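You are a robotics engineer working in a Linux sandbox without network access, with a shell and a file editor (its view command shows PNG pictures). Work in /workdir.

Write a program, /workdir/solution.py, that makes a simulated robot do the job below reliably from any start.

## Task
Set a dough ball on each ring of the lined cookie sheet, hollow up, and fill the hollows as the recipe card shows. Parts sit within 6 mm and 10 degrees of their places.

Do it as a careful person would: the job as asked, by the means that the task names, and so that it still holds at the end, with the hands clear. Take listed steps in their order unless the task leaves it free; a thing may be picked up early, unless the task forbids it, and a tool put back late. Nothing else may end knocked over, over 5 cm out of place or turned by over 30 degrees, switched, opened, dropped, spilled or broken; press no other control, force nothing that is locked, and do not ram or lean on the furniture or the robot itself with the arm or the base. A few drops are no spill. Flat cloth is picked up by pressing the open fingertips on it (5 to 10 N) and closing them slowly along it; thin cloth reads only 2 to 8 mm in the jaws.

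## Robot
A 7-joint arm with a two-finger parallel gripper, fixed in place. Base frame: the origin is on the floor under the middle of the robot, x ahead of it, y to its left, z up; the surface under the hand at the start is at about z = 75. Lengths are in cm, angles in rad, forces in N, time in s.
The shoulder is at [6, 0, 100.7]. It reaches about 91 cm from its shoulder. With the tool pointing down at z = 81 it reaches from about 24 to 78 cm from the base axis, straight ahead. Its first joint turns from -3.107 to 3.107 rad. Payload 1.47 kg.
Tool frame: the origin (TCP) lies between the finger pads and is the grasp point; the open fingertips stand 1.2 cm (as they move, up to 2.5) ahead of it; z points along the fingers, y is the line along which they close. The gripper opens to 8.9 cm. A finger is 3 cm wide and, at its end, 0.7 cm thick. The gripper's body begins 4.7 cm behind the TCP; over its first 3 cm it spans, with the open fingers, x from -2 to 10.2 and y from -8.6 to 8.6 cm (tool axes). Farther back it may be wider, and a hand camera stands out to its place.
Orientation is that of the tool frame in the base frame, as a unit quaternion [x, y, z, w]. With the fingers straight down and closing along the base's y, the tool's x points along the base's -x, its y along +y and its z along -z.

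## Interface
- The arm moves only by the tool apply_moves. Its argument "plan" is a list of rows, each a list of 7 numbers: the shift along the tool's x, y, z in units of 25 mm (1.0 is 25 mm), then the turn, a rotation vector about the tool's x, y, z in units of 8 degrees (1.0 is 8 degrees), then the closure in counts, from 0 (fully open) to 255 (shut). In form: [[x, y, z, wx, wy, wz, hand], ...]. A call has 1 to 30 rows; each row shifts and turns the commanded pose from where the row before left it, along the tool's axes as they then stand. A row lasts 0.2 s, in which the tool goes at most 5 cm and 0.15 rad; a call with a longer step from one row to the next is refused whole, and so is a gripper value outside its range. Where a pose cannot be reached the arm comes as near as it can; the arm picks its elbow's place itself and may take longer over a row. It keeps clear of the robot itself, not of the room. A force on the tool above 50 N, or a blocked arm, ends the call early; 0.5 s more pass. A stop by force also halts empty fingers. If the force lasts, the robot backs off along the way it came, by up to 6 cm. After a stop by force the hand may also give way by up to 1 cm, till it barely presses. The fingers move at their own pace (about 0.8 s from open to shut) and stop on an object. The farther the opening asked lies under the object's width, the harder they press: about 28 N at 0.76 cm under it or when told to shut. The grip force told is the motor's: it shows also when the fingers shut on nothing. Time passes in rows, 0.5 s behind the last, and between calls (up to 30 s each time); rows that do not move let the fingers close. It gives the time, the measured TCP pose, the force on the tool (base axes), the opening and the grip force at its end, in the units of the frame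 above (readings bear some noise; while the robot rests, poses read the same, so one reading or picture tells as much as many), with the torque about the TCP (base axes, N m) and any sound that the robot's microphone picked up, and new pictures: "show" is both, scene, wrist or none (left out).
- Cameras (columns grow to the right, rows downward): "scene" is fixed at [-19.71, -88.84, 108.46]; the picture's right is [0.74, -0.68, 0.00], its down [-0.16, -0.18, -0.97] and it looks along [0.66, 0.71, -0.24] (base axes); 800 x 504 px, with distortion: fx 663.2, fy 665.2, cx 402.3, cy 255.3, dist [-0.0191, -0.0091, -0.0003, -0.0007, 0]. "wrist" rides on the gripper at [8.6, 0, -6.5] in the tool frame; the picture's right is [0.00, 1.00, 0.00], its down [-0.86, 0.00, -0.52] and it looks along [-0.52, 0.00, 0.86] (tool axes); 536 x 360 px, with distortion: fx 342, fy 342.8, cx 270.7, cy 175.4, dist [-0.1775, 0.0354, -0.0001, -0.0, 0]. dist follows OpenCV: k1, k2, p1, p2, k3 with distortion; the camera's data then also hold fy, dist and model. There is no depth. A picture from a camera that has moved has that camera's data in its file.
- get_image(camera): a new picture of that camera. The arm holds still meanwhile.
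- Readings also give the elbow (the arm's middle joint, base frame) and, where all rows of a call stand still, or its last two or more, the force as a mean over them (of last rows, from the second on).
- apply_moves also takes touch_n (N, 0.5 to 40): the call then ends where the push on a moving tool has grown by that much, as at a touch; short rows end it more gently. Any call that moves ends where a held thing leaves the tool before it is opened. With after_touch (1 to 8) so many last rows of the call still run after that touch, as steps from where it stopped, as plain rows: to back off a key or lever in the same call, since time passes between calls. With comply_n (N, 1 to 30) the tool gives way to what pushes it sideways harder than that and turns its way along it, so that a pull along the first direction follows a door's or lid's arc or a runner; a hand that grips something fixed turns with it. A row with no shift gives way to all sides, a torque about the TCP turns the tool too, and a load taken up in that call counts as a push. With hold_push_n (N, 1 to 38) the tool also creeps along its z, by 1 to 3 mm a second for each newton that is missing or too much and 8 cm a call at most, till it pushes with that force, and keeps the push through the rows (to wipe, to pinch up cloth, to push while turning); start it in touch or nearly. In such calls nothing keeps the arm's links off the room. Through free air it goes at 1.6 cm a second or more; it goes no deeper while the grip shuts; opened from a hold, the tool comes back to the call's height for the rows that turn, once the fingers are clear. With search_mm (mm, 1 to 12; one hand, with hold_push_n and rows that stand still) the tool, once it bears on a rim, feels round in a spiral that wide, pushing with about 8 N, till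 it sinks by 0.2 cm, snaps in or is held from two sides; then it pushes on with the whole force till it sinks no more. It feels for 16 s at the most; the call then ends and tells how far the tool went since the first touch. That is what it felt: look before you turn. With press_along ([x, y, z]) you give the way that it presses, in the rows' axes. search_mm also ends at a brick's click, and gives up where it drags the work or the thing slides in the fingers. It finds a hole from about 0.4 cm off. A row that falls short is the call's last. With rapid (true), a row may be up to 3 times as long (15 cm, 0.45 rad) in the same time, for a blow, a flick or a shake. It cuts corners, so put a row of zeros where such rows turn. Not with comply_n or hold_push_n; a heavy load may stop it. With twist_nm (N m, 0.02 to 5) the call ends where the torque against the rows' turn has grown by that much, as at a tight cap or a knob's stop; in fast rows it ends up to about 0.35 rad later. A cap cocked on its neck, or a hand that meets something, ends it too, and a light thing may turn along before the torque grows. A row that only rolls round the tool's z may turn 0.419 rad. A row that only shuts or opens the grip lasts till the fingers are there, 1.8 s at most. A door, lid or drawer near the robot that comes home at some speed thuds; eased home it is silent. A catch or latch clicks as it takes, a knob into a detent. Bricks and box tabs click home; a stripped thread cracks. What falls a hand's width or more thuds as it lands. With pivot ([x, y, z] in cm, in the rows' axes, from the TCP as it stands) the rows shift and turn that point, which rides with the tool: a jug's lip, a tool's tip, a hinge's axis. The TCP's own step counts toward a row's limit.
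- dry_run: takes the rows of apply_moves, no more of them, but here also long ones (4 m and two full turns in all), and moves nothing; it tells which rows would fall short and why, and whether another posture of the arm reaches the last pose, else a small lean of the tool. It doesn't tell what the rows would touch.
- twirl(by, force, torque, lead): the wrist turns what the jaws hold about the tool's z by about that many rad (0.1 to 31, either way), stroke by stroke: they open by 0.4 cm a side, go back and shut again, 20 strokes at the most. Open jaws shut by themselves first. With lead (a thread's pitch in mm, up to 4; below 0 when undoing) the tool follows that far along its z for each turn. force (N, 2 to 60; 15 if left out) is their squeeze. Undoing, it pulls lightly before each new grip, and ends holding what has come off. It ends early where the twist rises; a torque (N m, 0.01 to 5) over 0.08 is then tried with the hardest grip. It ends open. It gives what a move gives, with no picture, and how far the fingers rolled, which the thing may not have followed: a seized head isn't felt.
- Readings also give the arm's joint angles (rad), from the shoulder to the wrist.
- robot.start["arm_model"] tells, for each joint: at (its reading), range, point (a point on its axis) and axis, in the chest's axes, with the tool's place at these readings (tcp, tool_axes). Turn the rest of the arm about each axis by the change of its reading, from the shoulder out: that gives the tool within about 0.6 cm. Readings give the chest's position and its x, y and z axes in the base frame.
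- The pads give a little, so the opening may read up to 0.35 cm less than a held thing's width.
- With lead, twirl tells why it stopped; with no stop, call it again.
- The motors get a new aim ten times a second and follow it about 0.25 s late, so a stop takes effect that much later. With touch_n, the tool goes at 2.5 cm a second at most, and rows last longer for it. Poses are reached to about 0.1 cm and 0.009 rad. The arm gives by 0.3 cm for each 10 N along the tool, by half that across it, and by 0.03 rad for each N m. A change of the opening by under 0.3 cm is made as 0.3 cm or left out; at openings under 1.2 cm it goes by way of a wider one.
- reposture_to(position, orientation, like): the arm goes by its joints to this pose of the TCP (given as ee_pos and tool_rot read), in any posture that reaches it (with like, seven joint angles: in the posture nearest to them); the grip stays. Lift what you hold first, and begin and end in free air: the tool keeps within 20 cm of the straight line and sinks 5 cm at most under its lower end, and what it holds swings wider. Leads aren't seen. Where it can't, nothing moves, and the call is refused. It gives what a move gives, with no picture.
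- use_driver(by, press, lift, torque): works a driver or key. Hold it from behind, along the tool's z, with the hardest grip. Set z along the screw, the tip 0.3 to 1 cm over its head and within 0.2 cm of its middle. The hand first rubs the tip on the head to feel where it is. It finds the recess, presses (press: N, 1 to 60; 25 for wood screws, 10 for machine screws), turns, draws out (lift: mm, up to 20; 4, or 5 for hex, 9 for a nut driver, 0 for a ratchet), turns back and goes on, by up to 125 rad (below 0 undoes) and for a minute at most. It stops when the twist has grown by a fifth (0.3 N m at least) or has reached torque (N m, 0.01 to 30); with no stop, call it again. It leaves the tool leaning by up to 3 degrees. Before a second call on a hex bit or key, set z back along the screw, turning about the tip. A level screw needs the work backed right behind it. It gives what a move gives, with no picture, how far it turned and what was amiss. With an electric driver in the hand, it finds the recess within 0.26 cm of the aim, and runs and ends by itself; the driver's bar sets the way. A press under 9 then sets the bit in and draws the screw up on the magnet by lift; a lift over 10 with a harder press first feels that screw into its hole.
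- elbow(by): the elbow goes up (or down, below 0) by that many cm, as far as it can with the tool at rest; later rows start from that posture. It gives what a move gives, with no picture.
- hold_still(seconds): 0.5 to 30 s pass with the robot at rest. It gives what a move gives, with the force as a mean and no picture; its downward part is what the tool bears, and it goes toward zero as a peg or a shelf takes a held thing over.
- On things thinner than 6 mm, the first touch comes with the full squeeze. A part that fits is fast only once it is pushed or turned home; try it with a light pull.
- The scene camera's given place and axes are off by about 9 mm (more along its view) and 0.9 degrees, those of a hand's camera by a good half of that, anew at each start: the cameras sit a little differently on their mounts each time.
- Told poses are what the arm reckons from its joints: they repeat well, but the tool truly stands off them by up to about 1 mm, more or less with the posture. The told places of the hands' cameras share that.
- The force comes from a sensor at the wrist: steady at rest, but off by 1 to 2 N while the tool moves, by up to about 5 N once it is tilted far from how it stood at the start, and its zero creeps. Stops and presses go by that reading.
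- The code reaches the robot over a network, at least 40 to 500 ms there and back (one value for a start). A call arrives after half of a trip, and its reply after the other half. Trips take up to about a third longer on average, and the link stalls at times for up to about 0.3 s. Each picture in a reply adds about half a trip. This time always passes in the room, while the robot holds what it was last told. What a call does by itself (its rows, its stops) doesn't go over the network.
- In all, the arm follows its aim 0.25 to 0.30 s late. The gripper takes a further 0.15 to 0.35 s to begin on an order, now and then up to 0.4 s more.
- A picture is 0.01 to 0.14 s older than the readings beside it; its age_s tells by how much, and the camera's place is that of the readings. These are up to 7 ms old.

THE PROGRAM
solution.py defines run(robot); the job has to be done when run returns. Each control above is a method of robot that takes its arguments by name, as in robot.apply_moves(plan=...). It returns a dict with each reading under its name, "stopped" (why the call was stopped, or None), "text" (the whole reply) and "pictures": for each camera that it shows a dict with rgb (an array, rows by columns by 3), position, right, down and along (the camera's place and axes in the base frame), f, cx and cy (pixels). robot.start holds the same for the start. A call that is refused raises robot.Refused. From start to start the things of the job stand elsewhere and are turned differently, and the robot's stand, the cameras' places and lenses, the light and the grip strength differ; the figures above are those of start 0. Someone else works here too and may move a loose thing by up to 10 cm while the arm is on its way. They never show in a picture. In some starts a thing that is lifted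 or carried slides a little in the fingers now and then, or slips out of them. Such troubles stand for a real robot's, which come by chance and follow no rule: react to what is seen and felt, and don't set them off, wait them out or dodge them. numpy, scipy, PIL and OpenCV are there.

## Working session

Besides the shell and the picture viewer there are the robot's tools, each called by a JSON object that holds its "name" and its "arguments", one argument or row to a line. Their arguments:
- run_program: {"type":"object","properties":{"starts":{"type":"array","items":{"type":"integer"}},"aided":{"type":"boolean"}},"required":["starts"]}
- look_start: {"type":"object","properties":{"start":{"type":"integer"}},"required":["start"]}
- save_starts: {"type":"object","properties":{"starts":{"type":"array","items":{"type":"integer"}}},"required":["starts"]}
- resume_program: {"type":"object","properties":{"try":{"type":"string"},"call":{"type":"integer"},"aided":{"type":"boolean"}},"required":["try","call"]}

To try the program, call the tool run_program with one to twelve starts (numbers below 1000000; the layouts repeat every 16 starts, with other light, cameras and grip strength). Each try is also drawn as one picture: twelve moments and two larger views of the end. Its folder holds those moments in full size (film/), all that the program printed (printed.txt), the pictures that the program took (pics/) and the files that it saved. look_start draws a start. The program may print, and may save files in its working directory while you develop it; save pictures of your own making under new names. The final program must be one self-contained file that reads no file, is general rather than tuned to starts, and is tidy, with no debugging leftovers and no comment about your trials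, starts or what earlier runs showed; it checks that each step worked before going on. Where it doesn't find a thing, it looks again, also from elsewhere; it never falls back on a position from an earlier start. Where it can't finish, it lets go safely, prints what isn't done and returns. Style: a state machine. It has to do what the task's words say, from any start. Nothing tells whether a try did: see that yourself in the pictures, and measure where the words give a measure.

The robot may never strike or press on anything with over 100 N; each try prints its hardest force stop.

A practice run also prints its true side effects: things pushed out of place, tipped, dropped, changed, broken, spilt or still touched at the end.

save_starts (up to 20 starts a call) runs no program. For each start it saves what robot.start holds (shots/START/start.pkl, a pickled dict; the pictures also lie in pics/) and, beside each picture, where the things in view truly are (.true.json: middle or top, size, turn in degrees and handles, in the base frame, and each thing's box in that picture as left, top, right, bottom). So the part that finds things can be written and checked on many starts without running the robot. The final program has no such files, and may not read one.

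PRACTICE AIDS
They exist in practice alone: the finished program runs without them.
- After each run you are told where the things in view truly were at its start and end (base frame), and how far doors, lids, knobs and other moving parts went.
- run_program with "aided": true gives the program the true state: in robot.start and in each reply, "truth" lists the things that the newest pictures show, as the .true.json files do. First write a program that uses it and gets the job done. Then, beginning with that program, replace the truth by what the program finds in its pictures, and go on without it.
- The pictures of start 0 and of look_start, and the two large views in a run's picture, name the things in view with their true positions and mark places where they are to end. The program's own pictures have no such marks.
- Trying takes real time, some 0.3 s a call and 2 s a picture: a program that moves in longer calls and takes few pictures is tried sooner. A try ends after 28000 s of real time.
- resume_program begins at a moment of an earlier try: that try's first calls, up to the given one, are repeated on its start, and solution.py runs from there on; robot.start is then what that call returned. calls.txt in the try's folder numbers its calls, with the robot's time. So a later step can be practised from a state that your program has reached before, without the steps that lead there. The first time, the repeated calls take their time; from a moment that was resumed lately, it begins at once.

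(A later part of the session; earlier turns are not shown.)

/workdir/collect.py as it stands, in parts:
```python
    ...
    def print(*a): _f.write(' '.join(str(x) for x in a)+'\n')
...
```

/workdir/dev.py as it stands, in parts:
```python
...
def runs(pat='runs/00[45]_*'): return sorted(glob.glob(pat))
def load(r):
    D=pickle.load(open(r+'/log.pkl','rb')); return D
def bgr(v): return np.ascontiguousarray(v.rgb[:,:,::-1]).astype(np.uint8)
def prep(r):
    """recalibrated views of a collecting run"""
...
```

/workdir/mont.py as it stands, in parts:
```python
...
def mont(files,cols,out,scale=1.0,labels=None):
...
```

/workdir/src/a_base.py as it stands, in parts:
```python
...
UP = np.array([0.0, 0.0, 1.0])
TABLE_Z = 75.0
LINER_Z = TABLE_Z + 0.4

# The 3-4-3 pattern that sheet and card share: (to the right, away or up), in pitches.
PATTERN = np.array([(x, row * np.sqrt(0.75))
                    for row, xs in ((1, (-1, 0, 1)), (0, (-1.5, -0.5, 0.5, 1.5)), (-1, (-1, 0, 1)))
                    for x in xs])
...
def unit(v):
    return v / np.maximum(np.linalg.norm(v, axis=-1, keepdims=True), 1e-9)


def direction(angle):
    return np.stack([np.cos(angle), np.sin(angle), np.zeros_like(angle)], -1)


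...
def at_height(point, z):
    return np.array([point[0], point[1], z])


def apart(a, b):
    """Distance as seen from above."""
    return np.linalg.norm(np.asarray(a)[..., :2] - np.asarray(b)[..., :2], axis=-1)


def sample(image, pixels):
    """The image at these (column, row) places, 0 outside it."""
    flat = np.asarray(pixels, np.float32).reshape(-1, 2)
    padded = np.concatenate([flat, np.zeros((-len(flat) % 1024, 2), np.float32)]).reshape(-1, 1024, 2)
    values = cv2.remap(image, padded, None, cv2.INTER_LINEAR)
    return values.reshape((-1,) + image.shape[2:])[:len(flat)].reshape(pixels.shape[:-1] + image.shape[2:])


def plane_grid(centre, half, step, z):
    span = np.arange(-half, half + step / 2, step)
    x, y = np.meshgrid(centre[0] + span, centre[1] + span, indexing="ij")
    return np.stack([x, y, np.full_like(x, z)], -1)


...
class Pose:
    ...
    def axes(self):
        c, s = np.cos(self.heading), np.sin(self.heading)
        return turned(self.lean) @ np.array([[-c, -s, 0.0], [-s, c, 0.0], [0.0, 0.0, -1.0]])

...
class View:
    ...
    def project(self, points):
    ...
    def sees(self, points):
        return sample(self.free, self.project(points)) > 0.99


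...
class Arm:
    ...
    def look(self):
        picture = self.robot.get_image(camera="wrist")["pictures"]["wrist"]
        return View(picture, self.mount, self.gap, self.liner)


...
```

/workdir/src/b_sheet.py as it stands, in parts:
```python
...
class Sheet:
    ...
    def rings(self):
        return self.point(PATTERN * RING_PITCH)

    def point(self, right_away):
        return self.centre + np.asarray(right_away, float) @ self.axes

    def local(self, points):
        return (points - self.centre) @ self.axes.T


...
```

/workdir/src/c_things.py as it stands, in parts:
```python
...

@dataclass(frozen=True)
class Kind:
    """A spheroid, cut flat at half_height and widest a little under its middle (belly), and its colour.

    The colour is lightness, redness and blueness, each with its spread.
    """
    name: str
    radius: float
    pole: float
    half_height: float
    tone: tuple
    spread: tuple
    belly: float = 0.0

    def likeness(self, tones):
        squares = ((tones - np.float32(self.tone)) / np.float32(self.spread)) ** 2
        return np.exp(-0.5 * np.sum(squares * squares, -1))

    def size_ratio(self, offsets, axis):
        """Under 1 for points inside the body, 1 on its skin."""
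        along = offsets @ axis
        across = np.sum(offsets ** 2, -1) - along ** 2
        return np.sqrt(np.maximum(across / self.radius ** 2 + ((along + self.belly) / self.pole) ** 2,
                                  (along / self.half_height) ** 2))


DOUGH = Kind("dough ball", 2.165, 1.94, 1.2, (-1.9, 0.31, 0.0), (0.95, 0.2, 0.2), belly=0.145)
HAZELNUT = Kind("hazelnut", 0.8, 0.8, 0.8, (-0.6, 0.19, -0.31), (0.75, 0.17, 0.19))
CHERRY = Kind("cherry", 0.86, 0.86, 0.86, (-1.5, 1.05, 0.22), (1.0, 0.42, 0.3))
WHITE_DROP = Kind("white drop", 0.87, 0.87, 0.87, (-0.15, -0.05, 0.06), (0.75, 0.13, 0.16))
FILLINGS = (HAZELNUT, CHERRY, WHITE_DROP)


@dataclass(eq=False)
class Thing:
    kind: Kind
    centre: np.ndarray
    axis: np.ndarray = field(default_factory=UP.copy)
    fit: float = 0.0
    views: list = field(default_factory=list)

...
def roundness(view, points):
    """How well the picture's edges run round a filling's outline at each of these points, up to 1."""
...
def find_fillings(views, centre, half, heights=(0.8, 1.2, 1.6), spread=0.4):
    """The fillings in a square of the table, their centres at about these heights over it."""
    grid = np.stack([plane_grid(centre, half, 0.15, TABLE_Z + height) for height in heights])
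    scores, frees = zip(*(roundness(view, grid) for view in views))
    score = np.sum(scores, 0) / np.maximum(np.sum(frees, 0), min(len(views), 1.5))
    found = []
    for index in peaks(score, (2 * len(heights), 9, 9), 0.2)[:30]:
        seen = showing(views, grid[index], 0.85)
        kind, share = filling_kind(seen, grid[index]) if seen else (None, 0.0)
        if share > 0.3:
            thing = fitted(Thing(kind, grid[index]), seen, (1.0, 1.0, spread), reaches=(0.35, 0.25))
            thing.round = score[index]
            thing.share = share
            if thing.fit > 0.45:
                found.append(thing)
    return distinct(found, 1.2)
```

```bash
cd /workdir && cat collect.py dev.py t.py mont.py; ls runs
```

```text
import pickle, time
LOG=[]
def run(robot):
    _f=open('dbg.txt','w',buffering=1)
    def print(*a): _f.write(' '.join(str(x) for x in a)+'\n')
    arm = Arm(robot)
    def look(tag):
        rep = robot.get_image(camera="wrist"); pic=rep["pictures"]["wrist"]
        LOG.append(dict(tag=tag,pic=pic,gap=arm.gap,truth=rep.get('truth'),ee=arm.reading['ee_pos'],rot=arm.reading['tool_rot']))
        print(tag, np.round(arm.pose.point,1), np.round(arm.measured(arm.pose.heading).point-arm.pose.point,2), arm.reading['joint angles'], arm.reading['clock'])
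        return View(pic, arm.mount, arm.gap)
    arm.travel(arm.pose.at_z(max(arm.pose.point[2],108)))
    for k,az in enumerate((0,0.6,-0.6)):
        pose=viewpoint(SHOULDER+43*direction(az),42,-0.35)
        if k==0: arm.reposture(pose)
        else: arm.travel(pose)
        v=look('search'); sheet,n=match_pattern(ring_centres(v)); print(sheet,n)
        if n>3.5: break
    arm.travel(viewpoint(sheet.centre,36,-0.35)); v=look('cal'); sheet,n=match_pattern(ring_centres(v)); print(sheet,n)
    views=[v]
    arm.travel(viewpoint(sheet.point((0,-2)),32,-1.9)); views.append(look('cal'))
    sheet,arm.mount,w=calibrate(views,sheet,arm.mount); print(sheet,arm.mount.round(4),w)
    for xy,h,sw in (((0,-6),15,-3.0),((-6,-3),15,-2.0),((7,-3),15,-1.2),((0,0),15,-0.25)):
        arm.travel(viewpoint(sheet.point(xy),h,sw,CAMERA_PITCH)); views.append(look('cal'))
    t=time.process_time()
    sheet,arm.mount,w=calibrate(views,sheet,arm.mount); print(sheet,arm.mount.round(4),w,time.process_time()-t)
    arm.travel(arm.pose.at_z(98))
    hd=min(sheet.facing,azimuth(sheet.centre)-0.2)
    c=sheet.point((0,19)); 
    arm.travel(Pose(at_height(c-direction(hd)*18,100),hd,lean_toward(hd,0.25))); look('card')
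    for sw,pitch in ((-0.25,0.3),(-1.3,0.5),(-2.2,0.3)):
        arm.travel(viewpoint(sheet.point((-31,-2)),36,sw,pitch)); look('dough')
    tr=LOG[-1]['truth']
    balls=sorted([t for t in tr if 'dough' in t['name']],key=lambda t:-t['tilt'])
    arm.set_gap(6)
    for b in balls[:2]:
        p=np.array(b['centre']); hd=min(sheet.facing,azimuth(p)-0.25)
        g=Pose(at_height(p,85),hd)
        arm.travel(g.at_z(95),g); look('ball'); arm.travel(g.at_z(95))
    arm.set_gap(8.9)
    arm.travel(viewpoint(sheet.centre,32,-1.0))
    for xy,h,sw,pitch in (((30,-3),32,-0.25,0.3),((24,-3),24,-1.3,0.3),((36,-3),24,-1.8,0.3),((30,-3),30,-2.9,0.3)):
        arm.travel(viewpoint(sheet.point(xy),h,sw,pitch)); look('fill')
    arm.set_gap(3.5)
    for b in [t for t in tr if 'hazel' in t['name']]:
        p=np.array(b['centre']); g=Pose(at_height(p,83),azimuth(p)-1.5)
        while not g.in_reach(): g=g.shifted(-direction(azimuth(p)))
        arm.travel(g); look('nut')
    pickle.dump(dict(log=LOG,mount=arm.mount,sheet=(sheet.centre,sheet.facing)),open('log.pkl','wb'))
import glob,pickle,os,sys,time
for f in sorted(glob.glob('/workdir/src/[a-y]_*.py')): exec(compile(open(f).read(),f,'exec'))
from mont import mont
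np.set_printoptions(suppress=True,precision=3,linewidth=200)
def runs(pat='runs/00[45]_*'): return sorted(glob.glob(pat))
def load(r):
    D=pickle.load(open(r+'/log.pkl','rb')); return D
def bgr(v): return np.ascontiguousarray(v.rgb[:,:,::-1]).astype(np.uint8)
def prep(r):
    """recalibrated views of a collecting run"""
    D=load(r); c=r+'/cal.pkl'
    if not os.path.exists(c):
        sheet=Sheet(at_height(D['sheet'][0],LINER_Z),D['sheet'][1]); views=[View(d['pic'],D['mount'],d['gap']) for d in D['log'] if d['tag']=='cal']
        m=D['mount']
        for _ in range(2): sheet,m,w=calibrate(views,sheet,m)
        print('cal',r,w); pickle.dump((sheet.centre,sheet.facing,m),open(c,'wb'))
    c,f,m=pickle.load(open(c,'rb')); V={}
    for d in D['log']: V.setdefault(d['tag'],[]).append(View(d['pic'],m,d['gap']))
    lin=liner_colour(V['cal'][:2],Sheet(c,f))
    for vs in V.values():
        for v in vs: v.liner=lin.astype(np.float32)
    T={}
    for d in D['log']:
        for t in d['truth']: T[(t['name'],round(t['centre'][0]),round(t['centre'][1]))]=t
    T=list(T.values()); T=[t for i,t in enumerate(T) if all(apart(t['centre'],u['centre'])>.5 or t['name']!=u['name'] for u in T[:i])]
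    return Sheet(c,f),V,T
exec(open('dev.py').read())
def cookies(view):
    brown=((view.tones[...,0]<-1.1)&(view.tones[...,1]>0.05)&(view.tones[...,1]<0.62)&(view.free>0)).astype(np.uint8)
    cs,h=cv2.findContours(brown,cv2.RETR_CCOMP,cv2.CHAIN_APPROX_NONE); out=[]
    for c,(_,_,_,par) in zip(cs,h[0]):
        if par>=0 and len(c)>15:
            a,b=cv2.contourArea(c),cv2.contourArea(cs[par]); m=c[:,0].mean(0)
            if .1<a/b<.45 and np.linalg.norm(m-cs[par][:,0].mean(0))<.15*np.sqrt(b): out.append(m)
    return np.array(out)
ims=[]
for r in runs():
    sheet,V,T=prep(r); v=V['card'][0]; c=cookies(v)
    if len(c)!=10: print(r,len(c)); continue
    rays=v.rays(c); right,away=sheet.axes; up=away*np.sin(.45)+UP*np.cos(.45); nrm=np.cross(right,up)
    flat=rays/-(rays@nrm)[:,None]; xy=np.c_[flat@right,flat@up]; xy-=xy.mean(0)
    u=np.linalg.svd(xy)[2][0]; u*=np.sign(u[0]); xy=xy@np.array([u,[-u[1],u[0]]]).T
    o=np.argsort(-xy[:,1]); o=np.concatenate([g[np.argsort(xy[g,0])] for g in (o[:3],o[3:7],o[7:])])
    def err(x):
        a=direction(x[3]); rt=direction(x[3]-np.pi/2); up=a*np.sin(x[4])+UP*np.cos(x[4])
        P=x[:3]+x[5]*(PATTERN[:,:1]*rt+PATTERN[:,1:]*up*x[6]); return (v.project(P)-c[o]).ravel()
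    f=least_squares(lambda x:err(np.r_[x[:5],4.5,x[5]]),np.r_[sheet.point((0,18))+UP*8,sheet.facing,.45,1]); x=f.x
    print(r[-3:],sheet.local(x[:3]).round(1),x[2].round(2),np.degrees([x[3]-sheet.facing,x[4]]).round(1),x[5].round(3),f.fun.std().round(2),sample(v.tones,c[o])[[0,1,2]].round(2).tolist())
    if r[-2:] in('25','29','t8'):
        for z in (75.2,):
            U,N=np.meshgrid(np.arange(-55,55,.1),np.arange(32,-18,-.1)); P=at_height(sheet.centre,z)+np.stack([U,N],-1)@sheet.axes
            best=np.full(U.shape,1e9); im=np.zeros(U.shape+(3,),np.uint8)
            for w in V['dough']+V['fill']+V['card']+V['cal'][:2]:
                px=w.project(P); d=np.where((sample(w.free,px)>.99)&((P-w.place)@w.axes[:,2]>5),apart(P,w.place),1e9); m=d<best; best[m]=d[m]; im[m]=sample(bgr(w),px)[m]
            for u in range(-50,51,10): cv2.line(im,(550+u*10,0),(550+u*10,500),(0,255,0),1)
            for n in range(-10,31,10): cv2.line(im,(0,320-n*10),(1100,320-n*10),(0,255,0),1)
            ims.append(im)
mont(ims,1,'v/a.png',.9)
import cv2,sys,numpy as np
def mont(files,cols,out,scale=1.0,labels=None):
    ims=[]
    for i,f in enumerate(files):
        im=cv2.imread(f) if isinstance(f,str) else f
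        im=cv2.resize(im,None,fx=scale,fy=scale,interpolation=cv2.INTER_AREA if scale<1 else cv2.INTER_CUBIC)
        if labels: cv2.putText(im,str(labels[i]),(5,20),0,0.6,(0,255,255),2)
        ims.append(im)
    h=max(i.shape[0] for i in ims); w=max(i.shape[1] for i in ims)
    rows=(len(ims)+cols-1)//cols
    M=np.zeros((rows*h,cols*w,3),np.uint8)
    for i,im in enumerate(ims):
        M[(i//cols)*h:(i//cols)*h+im.shape[0],(i%cols)*w:(i%cols)*w+im.shape[1]]=im
    cv2.imwrite(out,M)
002_start1
003_start0
004_start0
004_start8
005_start18
005_start19
005_start20
005_start21
005_start22
005_start23
005_start25
005_start26
005_start28
005_start29
```

```bash
cd /workdir && cat > t3.py <<'E'
exec(open('dev.py').read())
ims=[];lab=[]
for r in runs():
    sheet,V,T=prep(r); ims.append(bgr(V['card'][0])); lab.append(r[-7:])
mont(ims,4,'v/a.png',.85,lab)
E
python t3.py; cat start0/pics/000_scene.json | head -50; ls start0/pics shots/0 shots/0/pics
```

```text
{"position": [-19.71, -88.84, 108.46], "right": [0.737, -0.6759, 0.0], "down": [-0.1641, -0.1789, -0.9701], "along": [0.6557, 0.7149, -0.2428], "f": 663.2, "cx": 402.3, "cy": 255.3, "fy": 665.2, "dist": [-0.0191, -0.0091, -0.0003, -0.0007, 0], "model": "radial", "age_s": 0.06}shots/0:
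pics
start.pkl

shots/0/pics:
000_scene.json
000_scene.png
000_scene.true.json
000_wrist.json
000_wrist.png
000_wrist.true.json

start0/pics:
000_scene.json
000_scene.png
000_wrist.json
000_wrist.png
```

View /workdir/v/a.png

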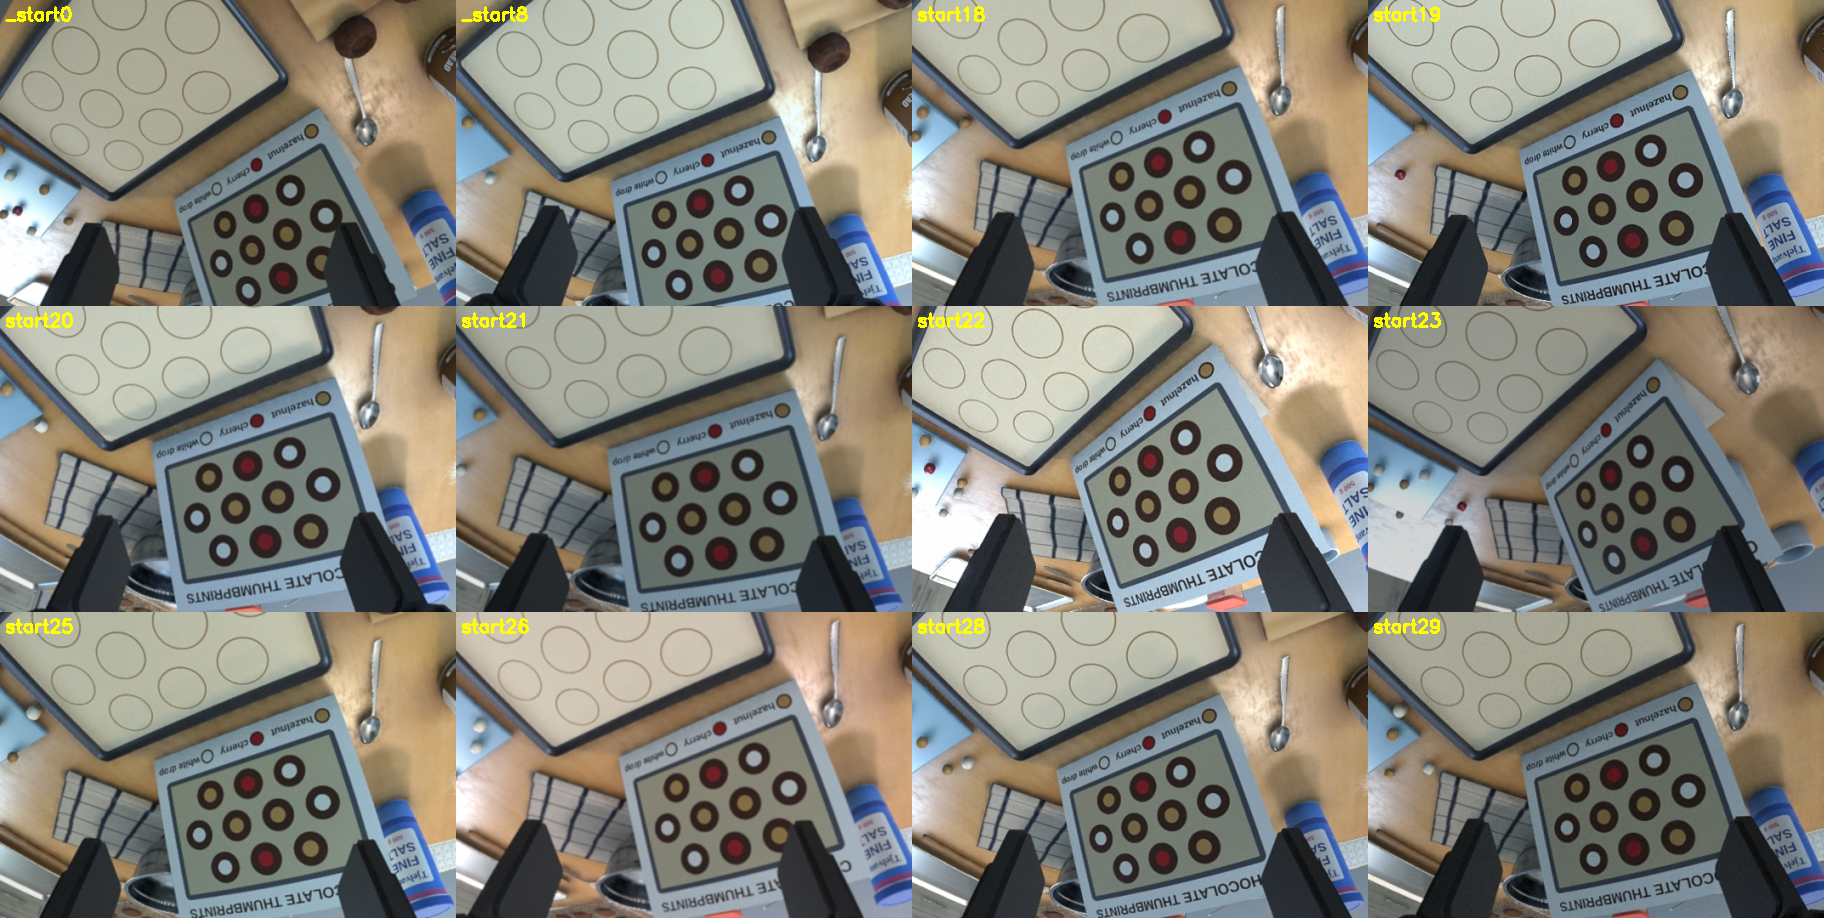

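View /workdir/start0/pics/000_scene.png

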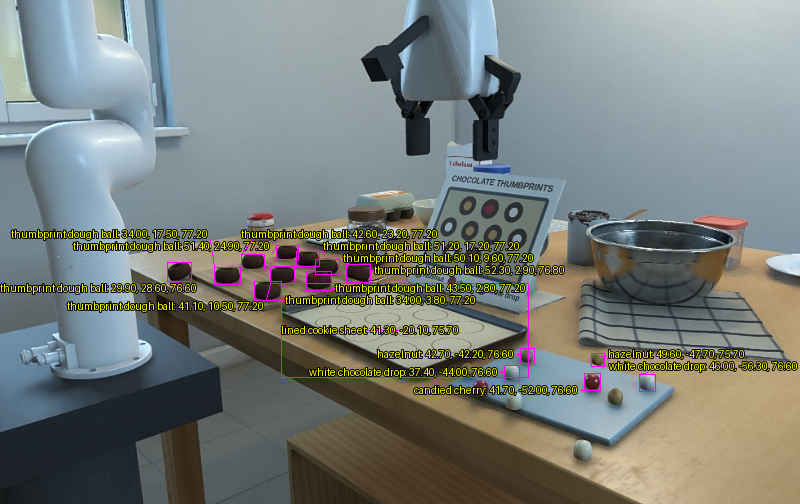

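```bash
cd /workdir && cat > t3.py <<'E'
exec(open('dev.py').read())
import json
for s in range(16):
    T=json.load(open(f'shots/{s}/pics/000_scene.true.json'))
    if s==0: print(type(T), (T if isinstance(T,list) else T['things'])[0], (T if isinstance(T,list) else T['things'])[-1])
    T=T if isinstance(T,list) else T['things']
    B=[t for t in T if 'dough' in t['name']]
    P=np.array([t['centre'] for t in B]); D=apart(P[:,None],P[None])+np.eye(len(P))*99
    print(s,len(B),'low',[(t['centre'][2],round(t['tilt'])) for t in B if t['centre'][2]<77.1],'mind',D.min().round(1),'fill tilt',[(t['name'][0],round(t['tilt'])) for t in T if t['size'][0]<2.5])
ims=[]
for r in runs():
    sheet,V,T=prep(r)
    U,N=np.meshgrid(np.arange(12,52,.1),np.arange(12,-20,-.1)); P=at_height(sheet.centre,75.8)+np.stack([U,N],-1)@sheet.axes
    S=[]
    for w in V['fill']:
        px=w.project(P); t=sample(w.tones,px); S.append(np.where(sample(w.free,px)>.99,t[...,2]-t[...,1],np.nan))
    M=np.nanmedian(S,0); ims.append(cv2.applyColorMap(np.clip((np.nan_to_num(M,nan=-1)+1)*128,0,255).astype(np.uint8),cv2.COLORMAP_JET))
mont(ims,4,'v/a.png',1)
E
python t3.py 2>&1 | grep -v Warn
```

```text
  M=np.nanmedian(S,0); ims.append(cv2.applyColorMap(np.clip((np.nan_to_num(M,nan=-1)+1)*128,0,255).astype(np.uint8),cv2.COLORMAP_JET))
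<class 'dict'> {'name': 'lined cookie sheet', 'centre': [41.3, -20.1, 75.7], 'size': [32.0, 22.0, 1.4], 'yaw': -92.0, 'tilt': 0, 'foot_top_z': [75.0, 76.4], 'box': [281, 283, 528, 377]} {'name': 'hazelnut', 'centre': [49.6, -47.7, 75.7], 'size': [1.6, 1.5, 1.7], 'yaw': 145.0, 'tilt': 97, 'foot_top_z': [74.5, 76.9], 'box': [591, 353, 604, 366]}
0 10 low [(76.6, 19), (76.8, 27)] mind 7.1 fill tilt [('h', 0), ('c', 0), ('w', 0), ('w', 0), ('h', 97)]
1 10 low [] mind 6.9 fill tilt [('h', 0), ('c', 0), ('w', 0), ('w', 0), ('h', 0)]
2 10 low [(76.7, 19), (76.7, 20), (76.9, 36)] mind 6.8 fill tilt [('h', 0), ('c', 99), ('w', 0), ('w', 0), ('h', 0)]
3 10 low [(76.9, 32), (76.8, 27), (76.6, 16)] mind 6.7 fill tilt [('h', 0), ('c', 79), ('w', 92), ('w', 0), ('h', 0)]
4 10 low [(76.7, 21), (76.7, 24), (76.9, 39), (76.7, 21)] mind 6.9 fill tilt [('h', 0), ('c', 180), ('w', 92), ('w', 0), ('h', 0)]
5 9 low [] mind 7.3 fill tilt [('h', 0), ('c', 0), ('w', 0), ('w', 92), ('h', 0), ('c', 0)]
6 10 low [(76.9, 31)] mind 6.8 fill tilt [('h', 0), ('c', 0), ('w', 0), ('w', 0), ('h', 125)]
7 10 low [(76.8, 26)] mind 6.6 fill tilt [('h', 0), ('c', 79), ('w', 92), ('w', 0), ('h', 0)]
8 9 low [(76.5, 13), (76.8, 26), (76.8, 27), (76.6, 19)] mind 6.7 fill tilt [('h', 97), ('c', 180), ('w', 92), ('w', 0), ('h', 97), ('c', 0)]
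9 10 low [(76.7, 21), (76.9, 42), (76.8, 27), (76.8, 26)] mind 6.3 fill tilt [('h', 0), ('c', 0), ('w', 92), ('w', 0), ('h', 0)]
10 10 low [(76.8, 27)] mind 6.5 fill tilt [('h', 0), ('c', 0), ('w', 0), ('w', 0), ('h', 0)]
11 10 low [(76.6, 16)] mind 6.9 fill tilt [('h', 0), ('c', 0), ('w', 0), ('w', 0), ('h', 0)]
12 10 low [(76.8, 30), (76.9, 34)] mind 6.6 fill tilt [('h', 0), ('c', 0), ('w', 0), ('w', 0), ('h', 0)]
13 10 low [(76.8, 30), (76.7, 20)] mind 6.4 fill tilt [('h', 38), ('c', 0), ('w', 0), ('w', 0), ('h', 0)]
14 10 low [(76.9, 38)] mind 7.1 fill tilt [('h', 0), ('c', 0), ('w', 0), ('w', 0), ('h', 0)]
15 10 low [] mind 6.9 fill tilt [('h', 0), ('c', 0), ('w', 92), ('w', 180), ('h', 0)]
```

View /workdir/v/a.png

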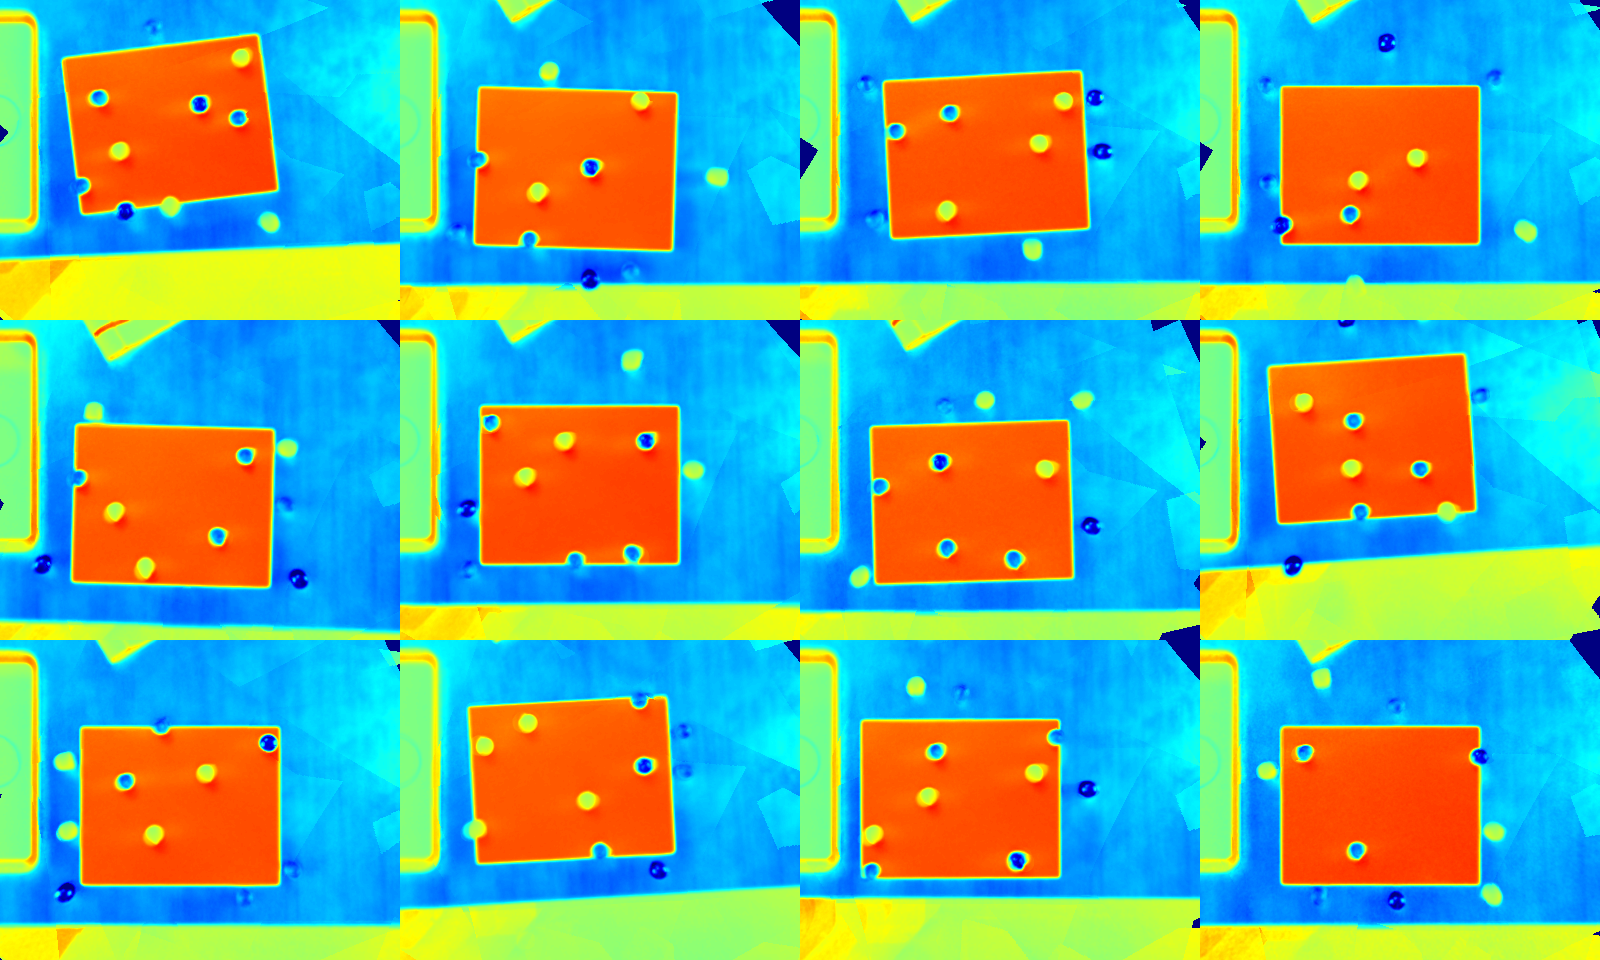

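```bash
cd /workdir && python - <<'E'
s=open('src/c_things.py').read()
s=s.replace('''    The colour is lightness, redness and blueness, each with its spread.
    """''','''    The colour is lightness, redness and blueness, each with its spread; crispness is how round it must look.
    """''')
s=s.replace('''    belly: float = 0.0
''','''    belly: float = 0.0
    crispness: float = 0.0
''')
s=s.replace("(0.75, 0.17, 0.19))","(0.75, 0.17, 0.19), crispness=0.35)").replace("(1.0, 0.42, 0.3))","(1.0, 0.42, 0.3), crispness=0.4)").replace("(0.75, 0.13, 0.16))","(0.75, 0.13, 0.16), crispness=0.56)")
s=s.replace('''        if share > 0.3:
''','''        if share > 0.3 and score[index] > kind.crispness:
''').replace('''            thing.round = score[index]
            thing.share = share
''','')
s+='''

@dataclass
class Slab:
    """A rectangle on the table, as an obstacle. With a wall it is hollow, like the sheet's rim."""
    centre: np.ndarray
    axes: np.ndarray
    half: np.ndarray
    top: float
    wall: float = np.inf

    def distance(self, points):
        """How far points lie outside it as seen from above; below 0 over it."""
        past = np.abs((points - self.centre) @ self.axes.T) - self.half
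        outside = np.linalg.norm(np.maximum(past, 0), axis=-1) + np.minimum(past.max(-1), 0)
        return np.maximum(outside, -outside - self.wall)


def find_platter(views, centre, half):
    """The blue platter in a square of the table, or None."""
    step = 0.1
    grid = plane_grid(centre, half, step, PLATTER_Z)
    blue, seen = np.zeros(grid.shape[:2]), np.zeros(grid.shape[:2])
    for view in views:
        pixels = view.project(grid)
        tones, free = sample(view.tones, pixels), sample(view.free, pixels) > 0.99
        blue += free & (tones[..., 2] - tones[..., 1] > 0.15) & (tones[..., 0] > -1.0)
        seen += free
    mask = cv2.morphologyEx(((blue > 0.55 * seen) & (seen > 1)).astype(np.uint8), cv2.MORPH_OPEN, np.ones((21, 21)))
    best, most = None, 100.0
    for contour in cv2.findContours(mask, cv2.RETR_EXTERNAL, cv2.CHAIN_APPROX_SIMPLE)[0]:
        corners = cv2.boxPoints(cv2.minAreaRect(contour))[:, ::-1] * step
        sides = np.pad(np.diff(corners[:3], axis=0), ((0, 0), (0, 1)))
        size, area = np.linalg.norm(sides, axis=1), cv2.contourArea(contour) * step ** 2
        if area > max(most, 0.88 * size.prod()) and size.max() < 26:
            best, most = Slab(grid[0, 0] + (*corners.mean(0), 0), unit(sides), size / 2 + 0.1, PLATTER_Z), area
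    return best


# ---------------------------------------------------------------- the card

def printed_fillings(view):
    """The middles of the light or red spots that a view shows inside brown rings."""
    light, red = view.tones[..., 0], view.tones[..., 1]
    brown = ((light < -1.1) & (red > 0.03) & (red < 0.62) & (view.free > 0)).astype(np.uint8)
    contours, tree = cv2.findContours(brown, cv2.RETR_CCOMP, cv2.CHAIN_APPROX_NONE)
    spots = []
    for i, contour in enumerate(contours):
        if tree[0, i, 3] >= 0 and len(contour) > 15:
            edge = contour[:, 0].astype(float)
            middle, ellipse = edge.mean(0), cv2.fitEllipse(contour)[1]
            oval = abs(cv2.contourArea(contour) / (np.pi / 4 * np.prod(ellipse) + 1) - 1) < 0.15
            if oval and sample(brown.astype(np.float32), middle + 1.3 * (edge - middle)).mean() > 0.8:
                spots.append(middle)
    return np.array(spots).reshape(-1, 2)


def read_card(view, sheet):
    """The filling for each ring, as the card that stands behind the sheet shows it, or None."""
    spots = printed_fillings(view)
    if len(spots) < len(PATTERN):
        return None
    spots = spots[np.argsort(np.linalg.norm(spots - np.median(spots, 0), axis=1))[:len(PATTERN)]]
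    right, away = sheet.axes
    upward, rays = unit(UP + 0.6 * away), view.rays(spots)
    flat = rays @ np.column_stack([right, upward]) / (rays @ np.cross(upward, right))[:, None]
    along = np.linalg.svd(flat - flat.mean(0))[2][0]
    along *= np.sign(along[0])
    rows = np.split(np.argsort(flat @ (along[1], -along[0])), (3, 7))
    order = np.concatenate([row[np.argsort(flat[row] @ along)] for row in rows])
    mapping = cv2.findHomography(flat[order], PATTERN)[0]
    if mapping is None or np.abs(cv2.perspectiveTransform(flat[order][None], mapping)[0] - PATTERN).max() > 0.1:
        return None
    tones = sample(view.tones, spots[order][:, None] + 2.0 * direction(np.arange(6.0))[:, :2])
    shares = np.array([kind.likeness(np.median(tones, 1)) for kind in FILLINGS])
    if np.any(shares.max(0) < 0.1 + 2 * np.sort(shares, 0)[-2]):
        return None
    return [FILLINGS[i] for i in shares.argmax(0)]
'''
open('src/c_things.py','w').write(s)
a=open('src/a_base.py').read()
a=a.replace("LINER_Z = TABLE_Z + 0.4\n","LINER_Z = TABLE_Z + 0.4\nPLATTER_Z = TABLE_Z + 0.8\nBOARD_Z = TABLE_Z + 1.0\nRIM_Z = TABLE_Z + 1.4\n")
open('src/a_base.py','w').write(a)
E
cat > t3.py <<'E'
exec(open('dev.py').read())
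for r in runs():
    sheet,V,T=prep(r); v=V['card'][0]
    rec=read_card(v,sheet); sp=printed_fillings(v)
    sh=np.array([k.likeness(sample(v.tones,sp)) for k in FILLINGS])
    t=time.time(); p=find_platter(V['fill'],sheet.point((30,-3)),22); t1=time.time()-t
    t=time.time(); F=find_fillings(V['fill'],sheet.point((30,-3)),18); t2=time.time()-t
    print(r[-3:],len(sp),rec and ''.join(k.name[0] for k in rec),sh.max(0).min().round(2),np.sort(sh,0)[-2].max().round(2),p and (sheet.local(p.centre).round(1),p.half.round(2)),round(t1,1),round(t2,1),''.join(sorted(f.kind.name[0] for f in F)))
    print('    ',[(f.kind.name[0],round(float(f.centre[2]),2),round(float(p.distance(f.centre)),1)) for f in F])
E
python t3.py
```

```text
rt0 8 None 0.77 0.0 (array([29. , -0.4]), array([10.09,  7.99], dtype=float32)) 0.1 0.9 cchhhhwwww
     [('h', 76.38, -3.5), ('h', 76.26, -3.3), ('w', 76.3, -4.9), ('w', 76.32, 0.0), ('h', 76.36, -0.7), ('c', 76.45, -0.1), ('w', 76.46, -2.4), ('w', 75.63, 3.0), ('c', 76.46, -6.4), ('h', 75.63, 1.7)]
rt8 10 hcwwhhwwch 0.74 0.0 (array([29.5, -4.8]), array([10.04,  8.05], dtype=float32)) 0.1 0.9 cchhhhwwww
     [('h', 76.43, -0.5), ('w', 75.67, 1.6), ('w', 75.98, 4.1), ('h', 76.49, -1.0), ('w', 76.44, -5.7), ('c', 75.81, 3.0), ('c', 76.55, -7.8), ('w', 76.51, -1.2), ('h', 75.87, 2.0), ('h', 75.82, 1.7)]
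t18 11 hcwwhhwwch 0.82 0.01 (array([30.6, -3.4]), array([10.06,  8.03], dtype=float32)) 0.1 0.9 cchhhhwwww
     [('h', 76.48, -3.7), ('h', 76.46, -1.3), ('w', 76.43, -2.8), ('c', 75.69, 1.6), ('h', 75.8, 1.6), ('w', 76.51, -2.2), ('w', 76.55, -4.8), ('w', 75.77, 1.7), ('h', 75.74, 1.4), ('c', 75.43, 1.2)]
t19 10 hcwwhhwwch 0.82 0.0 (array([30. , -4.4]), array([10.03,  7.98], dtype=float32)) 0.1 0.9 cchhhhwwww
     [('h', 76.45, -3.2), ('w', 76.33, -6.5), ('c', 75.69, 4.3), ('w', 76.42, -6.5), ('w', 75.72, 4.2), ('w', 75.66, 4.6), ('c', 76.52, -0.5), ('h', 75.72, 1.2), ('h', 75.64, 1.4), ('h', 75.13, 2.0)]
t20 10 hcwwhhwwch 0.76 0.0 (array([29.2, -6.5]), array([10.06,  8.02], dtype=float32)) 0.0 0.8 cchhhhwwww
     [('h', 76.48, -5.3), ('h', 76.44, -2.8), ('h', 76.46, -0.7), ('w', 76.53, -2.0), ('c', 75.95, 2.8), ('c', 75.82, 2.7), ('w', 76.47, -4.4), ('w', 75.88, 1.1), ('w', 75.74, 1.2), ('h', 75.61, 1.3)]
t21 10 hcwwhhwwch 0.81 0.0 (array([29.9, -4.4]), array([10.07,  7.98], dtype=float32)) 0.1 0.8 cchhhhwwww
     [('h', 76.56, -1.2), ('w', 76.51, -4.8), ('w', 75.96, 4.4), ('h', 76.49, -1.4), ('w', 76.47, -3.6), ('c', 75.93, 1.0), ('c', 76.57, -3.6), ('h', 76.54, -0.7), ('w', 75.94, 1.2), ('h', 75.95, 1.2)]
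t22 10 hcwwhhwwch 0.9 0.0 (array([29.2, -6.2]), array([9.99, 8.02], dtype=float32)) 0.1 0.8 cchhhhwwww
     [('h', 76.44, -2.5), ('h', 76.45, -3.8), ('h', 76.43, -1.0), ('w', 75.65, 2.2), ('w', 75.78, 1.5), ('w', 75.83, 2.2), ('c', 76.56, -3.9), ('w', 76.54, -2.7), ('c', 75.67, 1.9), ('h', 75.65, 1.7)]
t23 9 None 0.91 0.0 (array([29.1,  0.2]), array([10.05,  8.  ], dtype=float32)) 0.1 0.8 cchhhhwww
     [('h', 76.4, -4.7), ('h', 76.41, -6.2), ('c', 75.8, 4.2), ('w', 76.32, -5.2), ('w', 76.42, -0.4), ('h', 76.45, -0.9), ('w', 76.33, -3.5), ('c', 75.73, 4.3), ('h', 75.41, 1.2)]
t25 10 hcwwhhwwch 0.76 0.0 (array([29.9, -4.5]), array([9.95, 7.95], dtype=float32)) 0.1 0.8 cchhhhwwww
     [('h', 76.49, -4.6), ('w', 75.8, 1.3), ('w', 76.43, -5.2), ('h', 76.53, -0.1), ('w', 76.46, -4.6), ('c', 75.77, 1.7), ('c', 76.43, -1.2), ('w', 75.84, 1.6), ('h', 75.7, 1.4), ('h', 75.73, 1.2)]
t26 9 None 0.92 0.0 (array([29.1, -1.9]), array([10.03,  7.95], dtype=float32)) 0.1 0.9 cchhhhwwww
     [('h', 76.38, -0.8), ('w', 76.46, -5.9), ('w', 76.5, -0.4), ('h', 76.06, -0.4), ('c', 75.62, 1.7), ('c', 76.37, -2.9), ('w', 76.47, -2.1), ('h', 75.51, 1.4), ('h', 76.01, 1.3), ('w', 76.27, -1.5)]
t28 10 hcwwhhwwch 0.89 0.0 (array([28. , -3.8]), array([10.03,  8.01], dtype=float32)) 0.1 0.9 cchhhhwwww
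     [('h', 76.51, -3.4), ('w', 76.49, -1.4), ('h', 76.38, -0.6), ('w', 76.4, -6.9), ('h', 76.49, -1.0), ('w', 75.7, 3.2), ('c', 76.59, -2.0), ('c', 75.69, 2.8), ('w', 76.56, -2.7), ('h', 75.76, 2.5)]
t29 11 hcwwhhwwch 0.69 0.01 (array([30. , -4.5]), array([10.03,  7.98], dtype=float32)) 0.0 0.8 cchhhhwwww
     [('h', 76.46, -3.7), ('h', 76.41, -2.4), ('w', 76.17, 1.2), ('w', 75.64, 1.4), ('c', 75.77, 1.5), ('w', 75.95, 4.7), ('c', 76.47, -0.4), ('h', 75.75, 0.8), ('w', 75.84, 1.3), ('h', 75.77, 1.9)]
```

```bash
cd /workdir && cat > t3.py <<'E'
exec(open('dev.py').read())
import dataclasses
ims=[]
for r in runs():
    sheet,V,T=prep(r); out=[]
    for v in V.get('nut',[]):
        for t in T:
            c=np.array(t['centre'])
            if t['size'][0]<2.5 and apart(c,v.tool_point)<5 and v.sees(c):
                F=find_fillings([v],c+(.2,.1,0),2.0,(c[2]-75,),0.02)
                sc=roundness(v,plane_grid(c,.4,.1,c[2]))[0].max()
                out.append((t['name'][0],c[2],round(float(sc),2),[(f.kind.name[0],round(float(f.fit),2),((f.centre-c)@v.tool_axes).round(2).tolist()) for f in F]))
                x,y=v.project(c).astype(int); im=cv2.copyMakeBorder(bgr(v),60,60,60,60,0)[y:y+120,x:x+120].copy()
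                ims.append(im)
    print(r[-3:],out)
mont(ims,12,'v/a.png',1.2)
E
python t3.py | sed 's/np.float64//g'
```

```text
rt0 [('h', (76.6), 0.95, [('h', 1.0, [0.05, 0.06, -0.0])]), ('h', (75.7), 0.68, [('h', 0.82, [-0.3, 0.11, -0.0])])]
rt8 [('h', (75.7), 0.71, [('h', 0.93, [-0.19, 0.13, -0.0])]), ('c', (75.8), 0.95, [('c', 1.0, [-0.16, 0.03, 0.0])]), ('h', (75.7), 0.72, [('h', 0.95, [0.1, -0.03, 0.0])])]
t18 [('h', (76.6), 0.94, [('h', 1.0, [0.27, -0.01, 0.0])]), ('h', (76.6), 0.92, [('h', 1.0, [0.21, 0.01, 0.0])])]
t19 [('h', (75.8), 0.65, [('h', 0.7, [0.07, -0.01, 0.0])]), ('h', (75.8), 0.65, [('h', 0.78, [0.06, -0.02, 0.0])])]
t20 [('h', (76.6), 0.94, [('h', 1.0, [0.01, -0.12, -0.0])]), ('h', (76.6), 0.96, [('h', 1.0, [-0.04, -0.04, 0.0])])]
t21 [('h', (75.8), 0.61, [('h', 0.7, [0.04, 0.01, 0.0])]), ('h', (76.6), 0.94, [('h', 1.0, [0.1, 0.1, -0.0])])]
t22 [('h', (76.6), 0.96, [('h', 1.0, [0.04, -0.01, -0.0])]), ('h', (75.7), 0.65, [('h', 0.88, [-0.16, -0.03, 0.0])])]
t23 [('h', (76.6), 0.73, [('h', 0.95, [0.07, -0.03, 0.0])])]
t25 [('h', (76.6), 0.85, [('h', 1.0, [0.03, 0.03, -0.0])]), ('h', (75.8), 0.56, [('h', 0.75, [0.05, 0.04, -0.0])])]
t26 [('h', (76.6), 0.73, [('h', 0.85, [0.1, 0.05, 0.0])]), ('c', (76.6), 0.94, [('c', 0.9, [0.11, 0.01, 0.0])]), ('h', (76.6), 0.82, [('h', 1.0, [0.17, -0.01, 0.0])])]
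t28 [('h', (75.8), 0.59, [('h', 0.72, [0.09, -0.38, 0.0])]), ('w', (75.8), 0.92, [('w', 1.0, [0.04, 0.01, 0.0])]), ('w', (76.6), 0.85, [('w', 0.97, [0.07, -0.06, 0.0])]), ('h', (76.6), 0.77, [('h', 0.95, [0.09, -0.01, 0.0])])]
t29 [('h', (75.9), 0.55, [('h', 0.68, [0.23, 0.11, 0.0])]), ('w', (75.8), 0.91, [('w', 0.9, [0.07, 0.06, 0.0])]), ('h', (76.6), 0.95, [('h', 1.0, [0.15, 0.12, -0.0])])]
```

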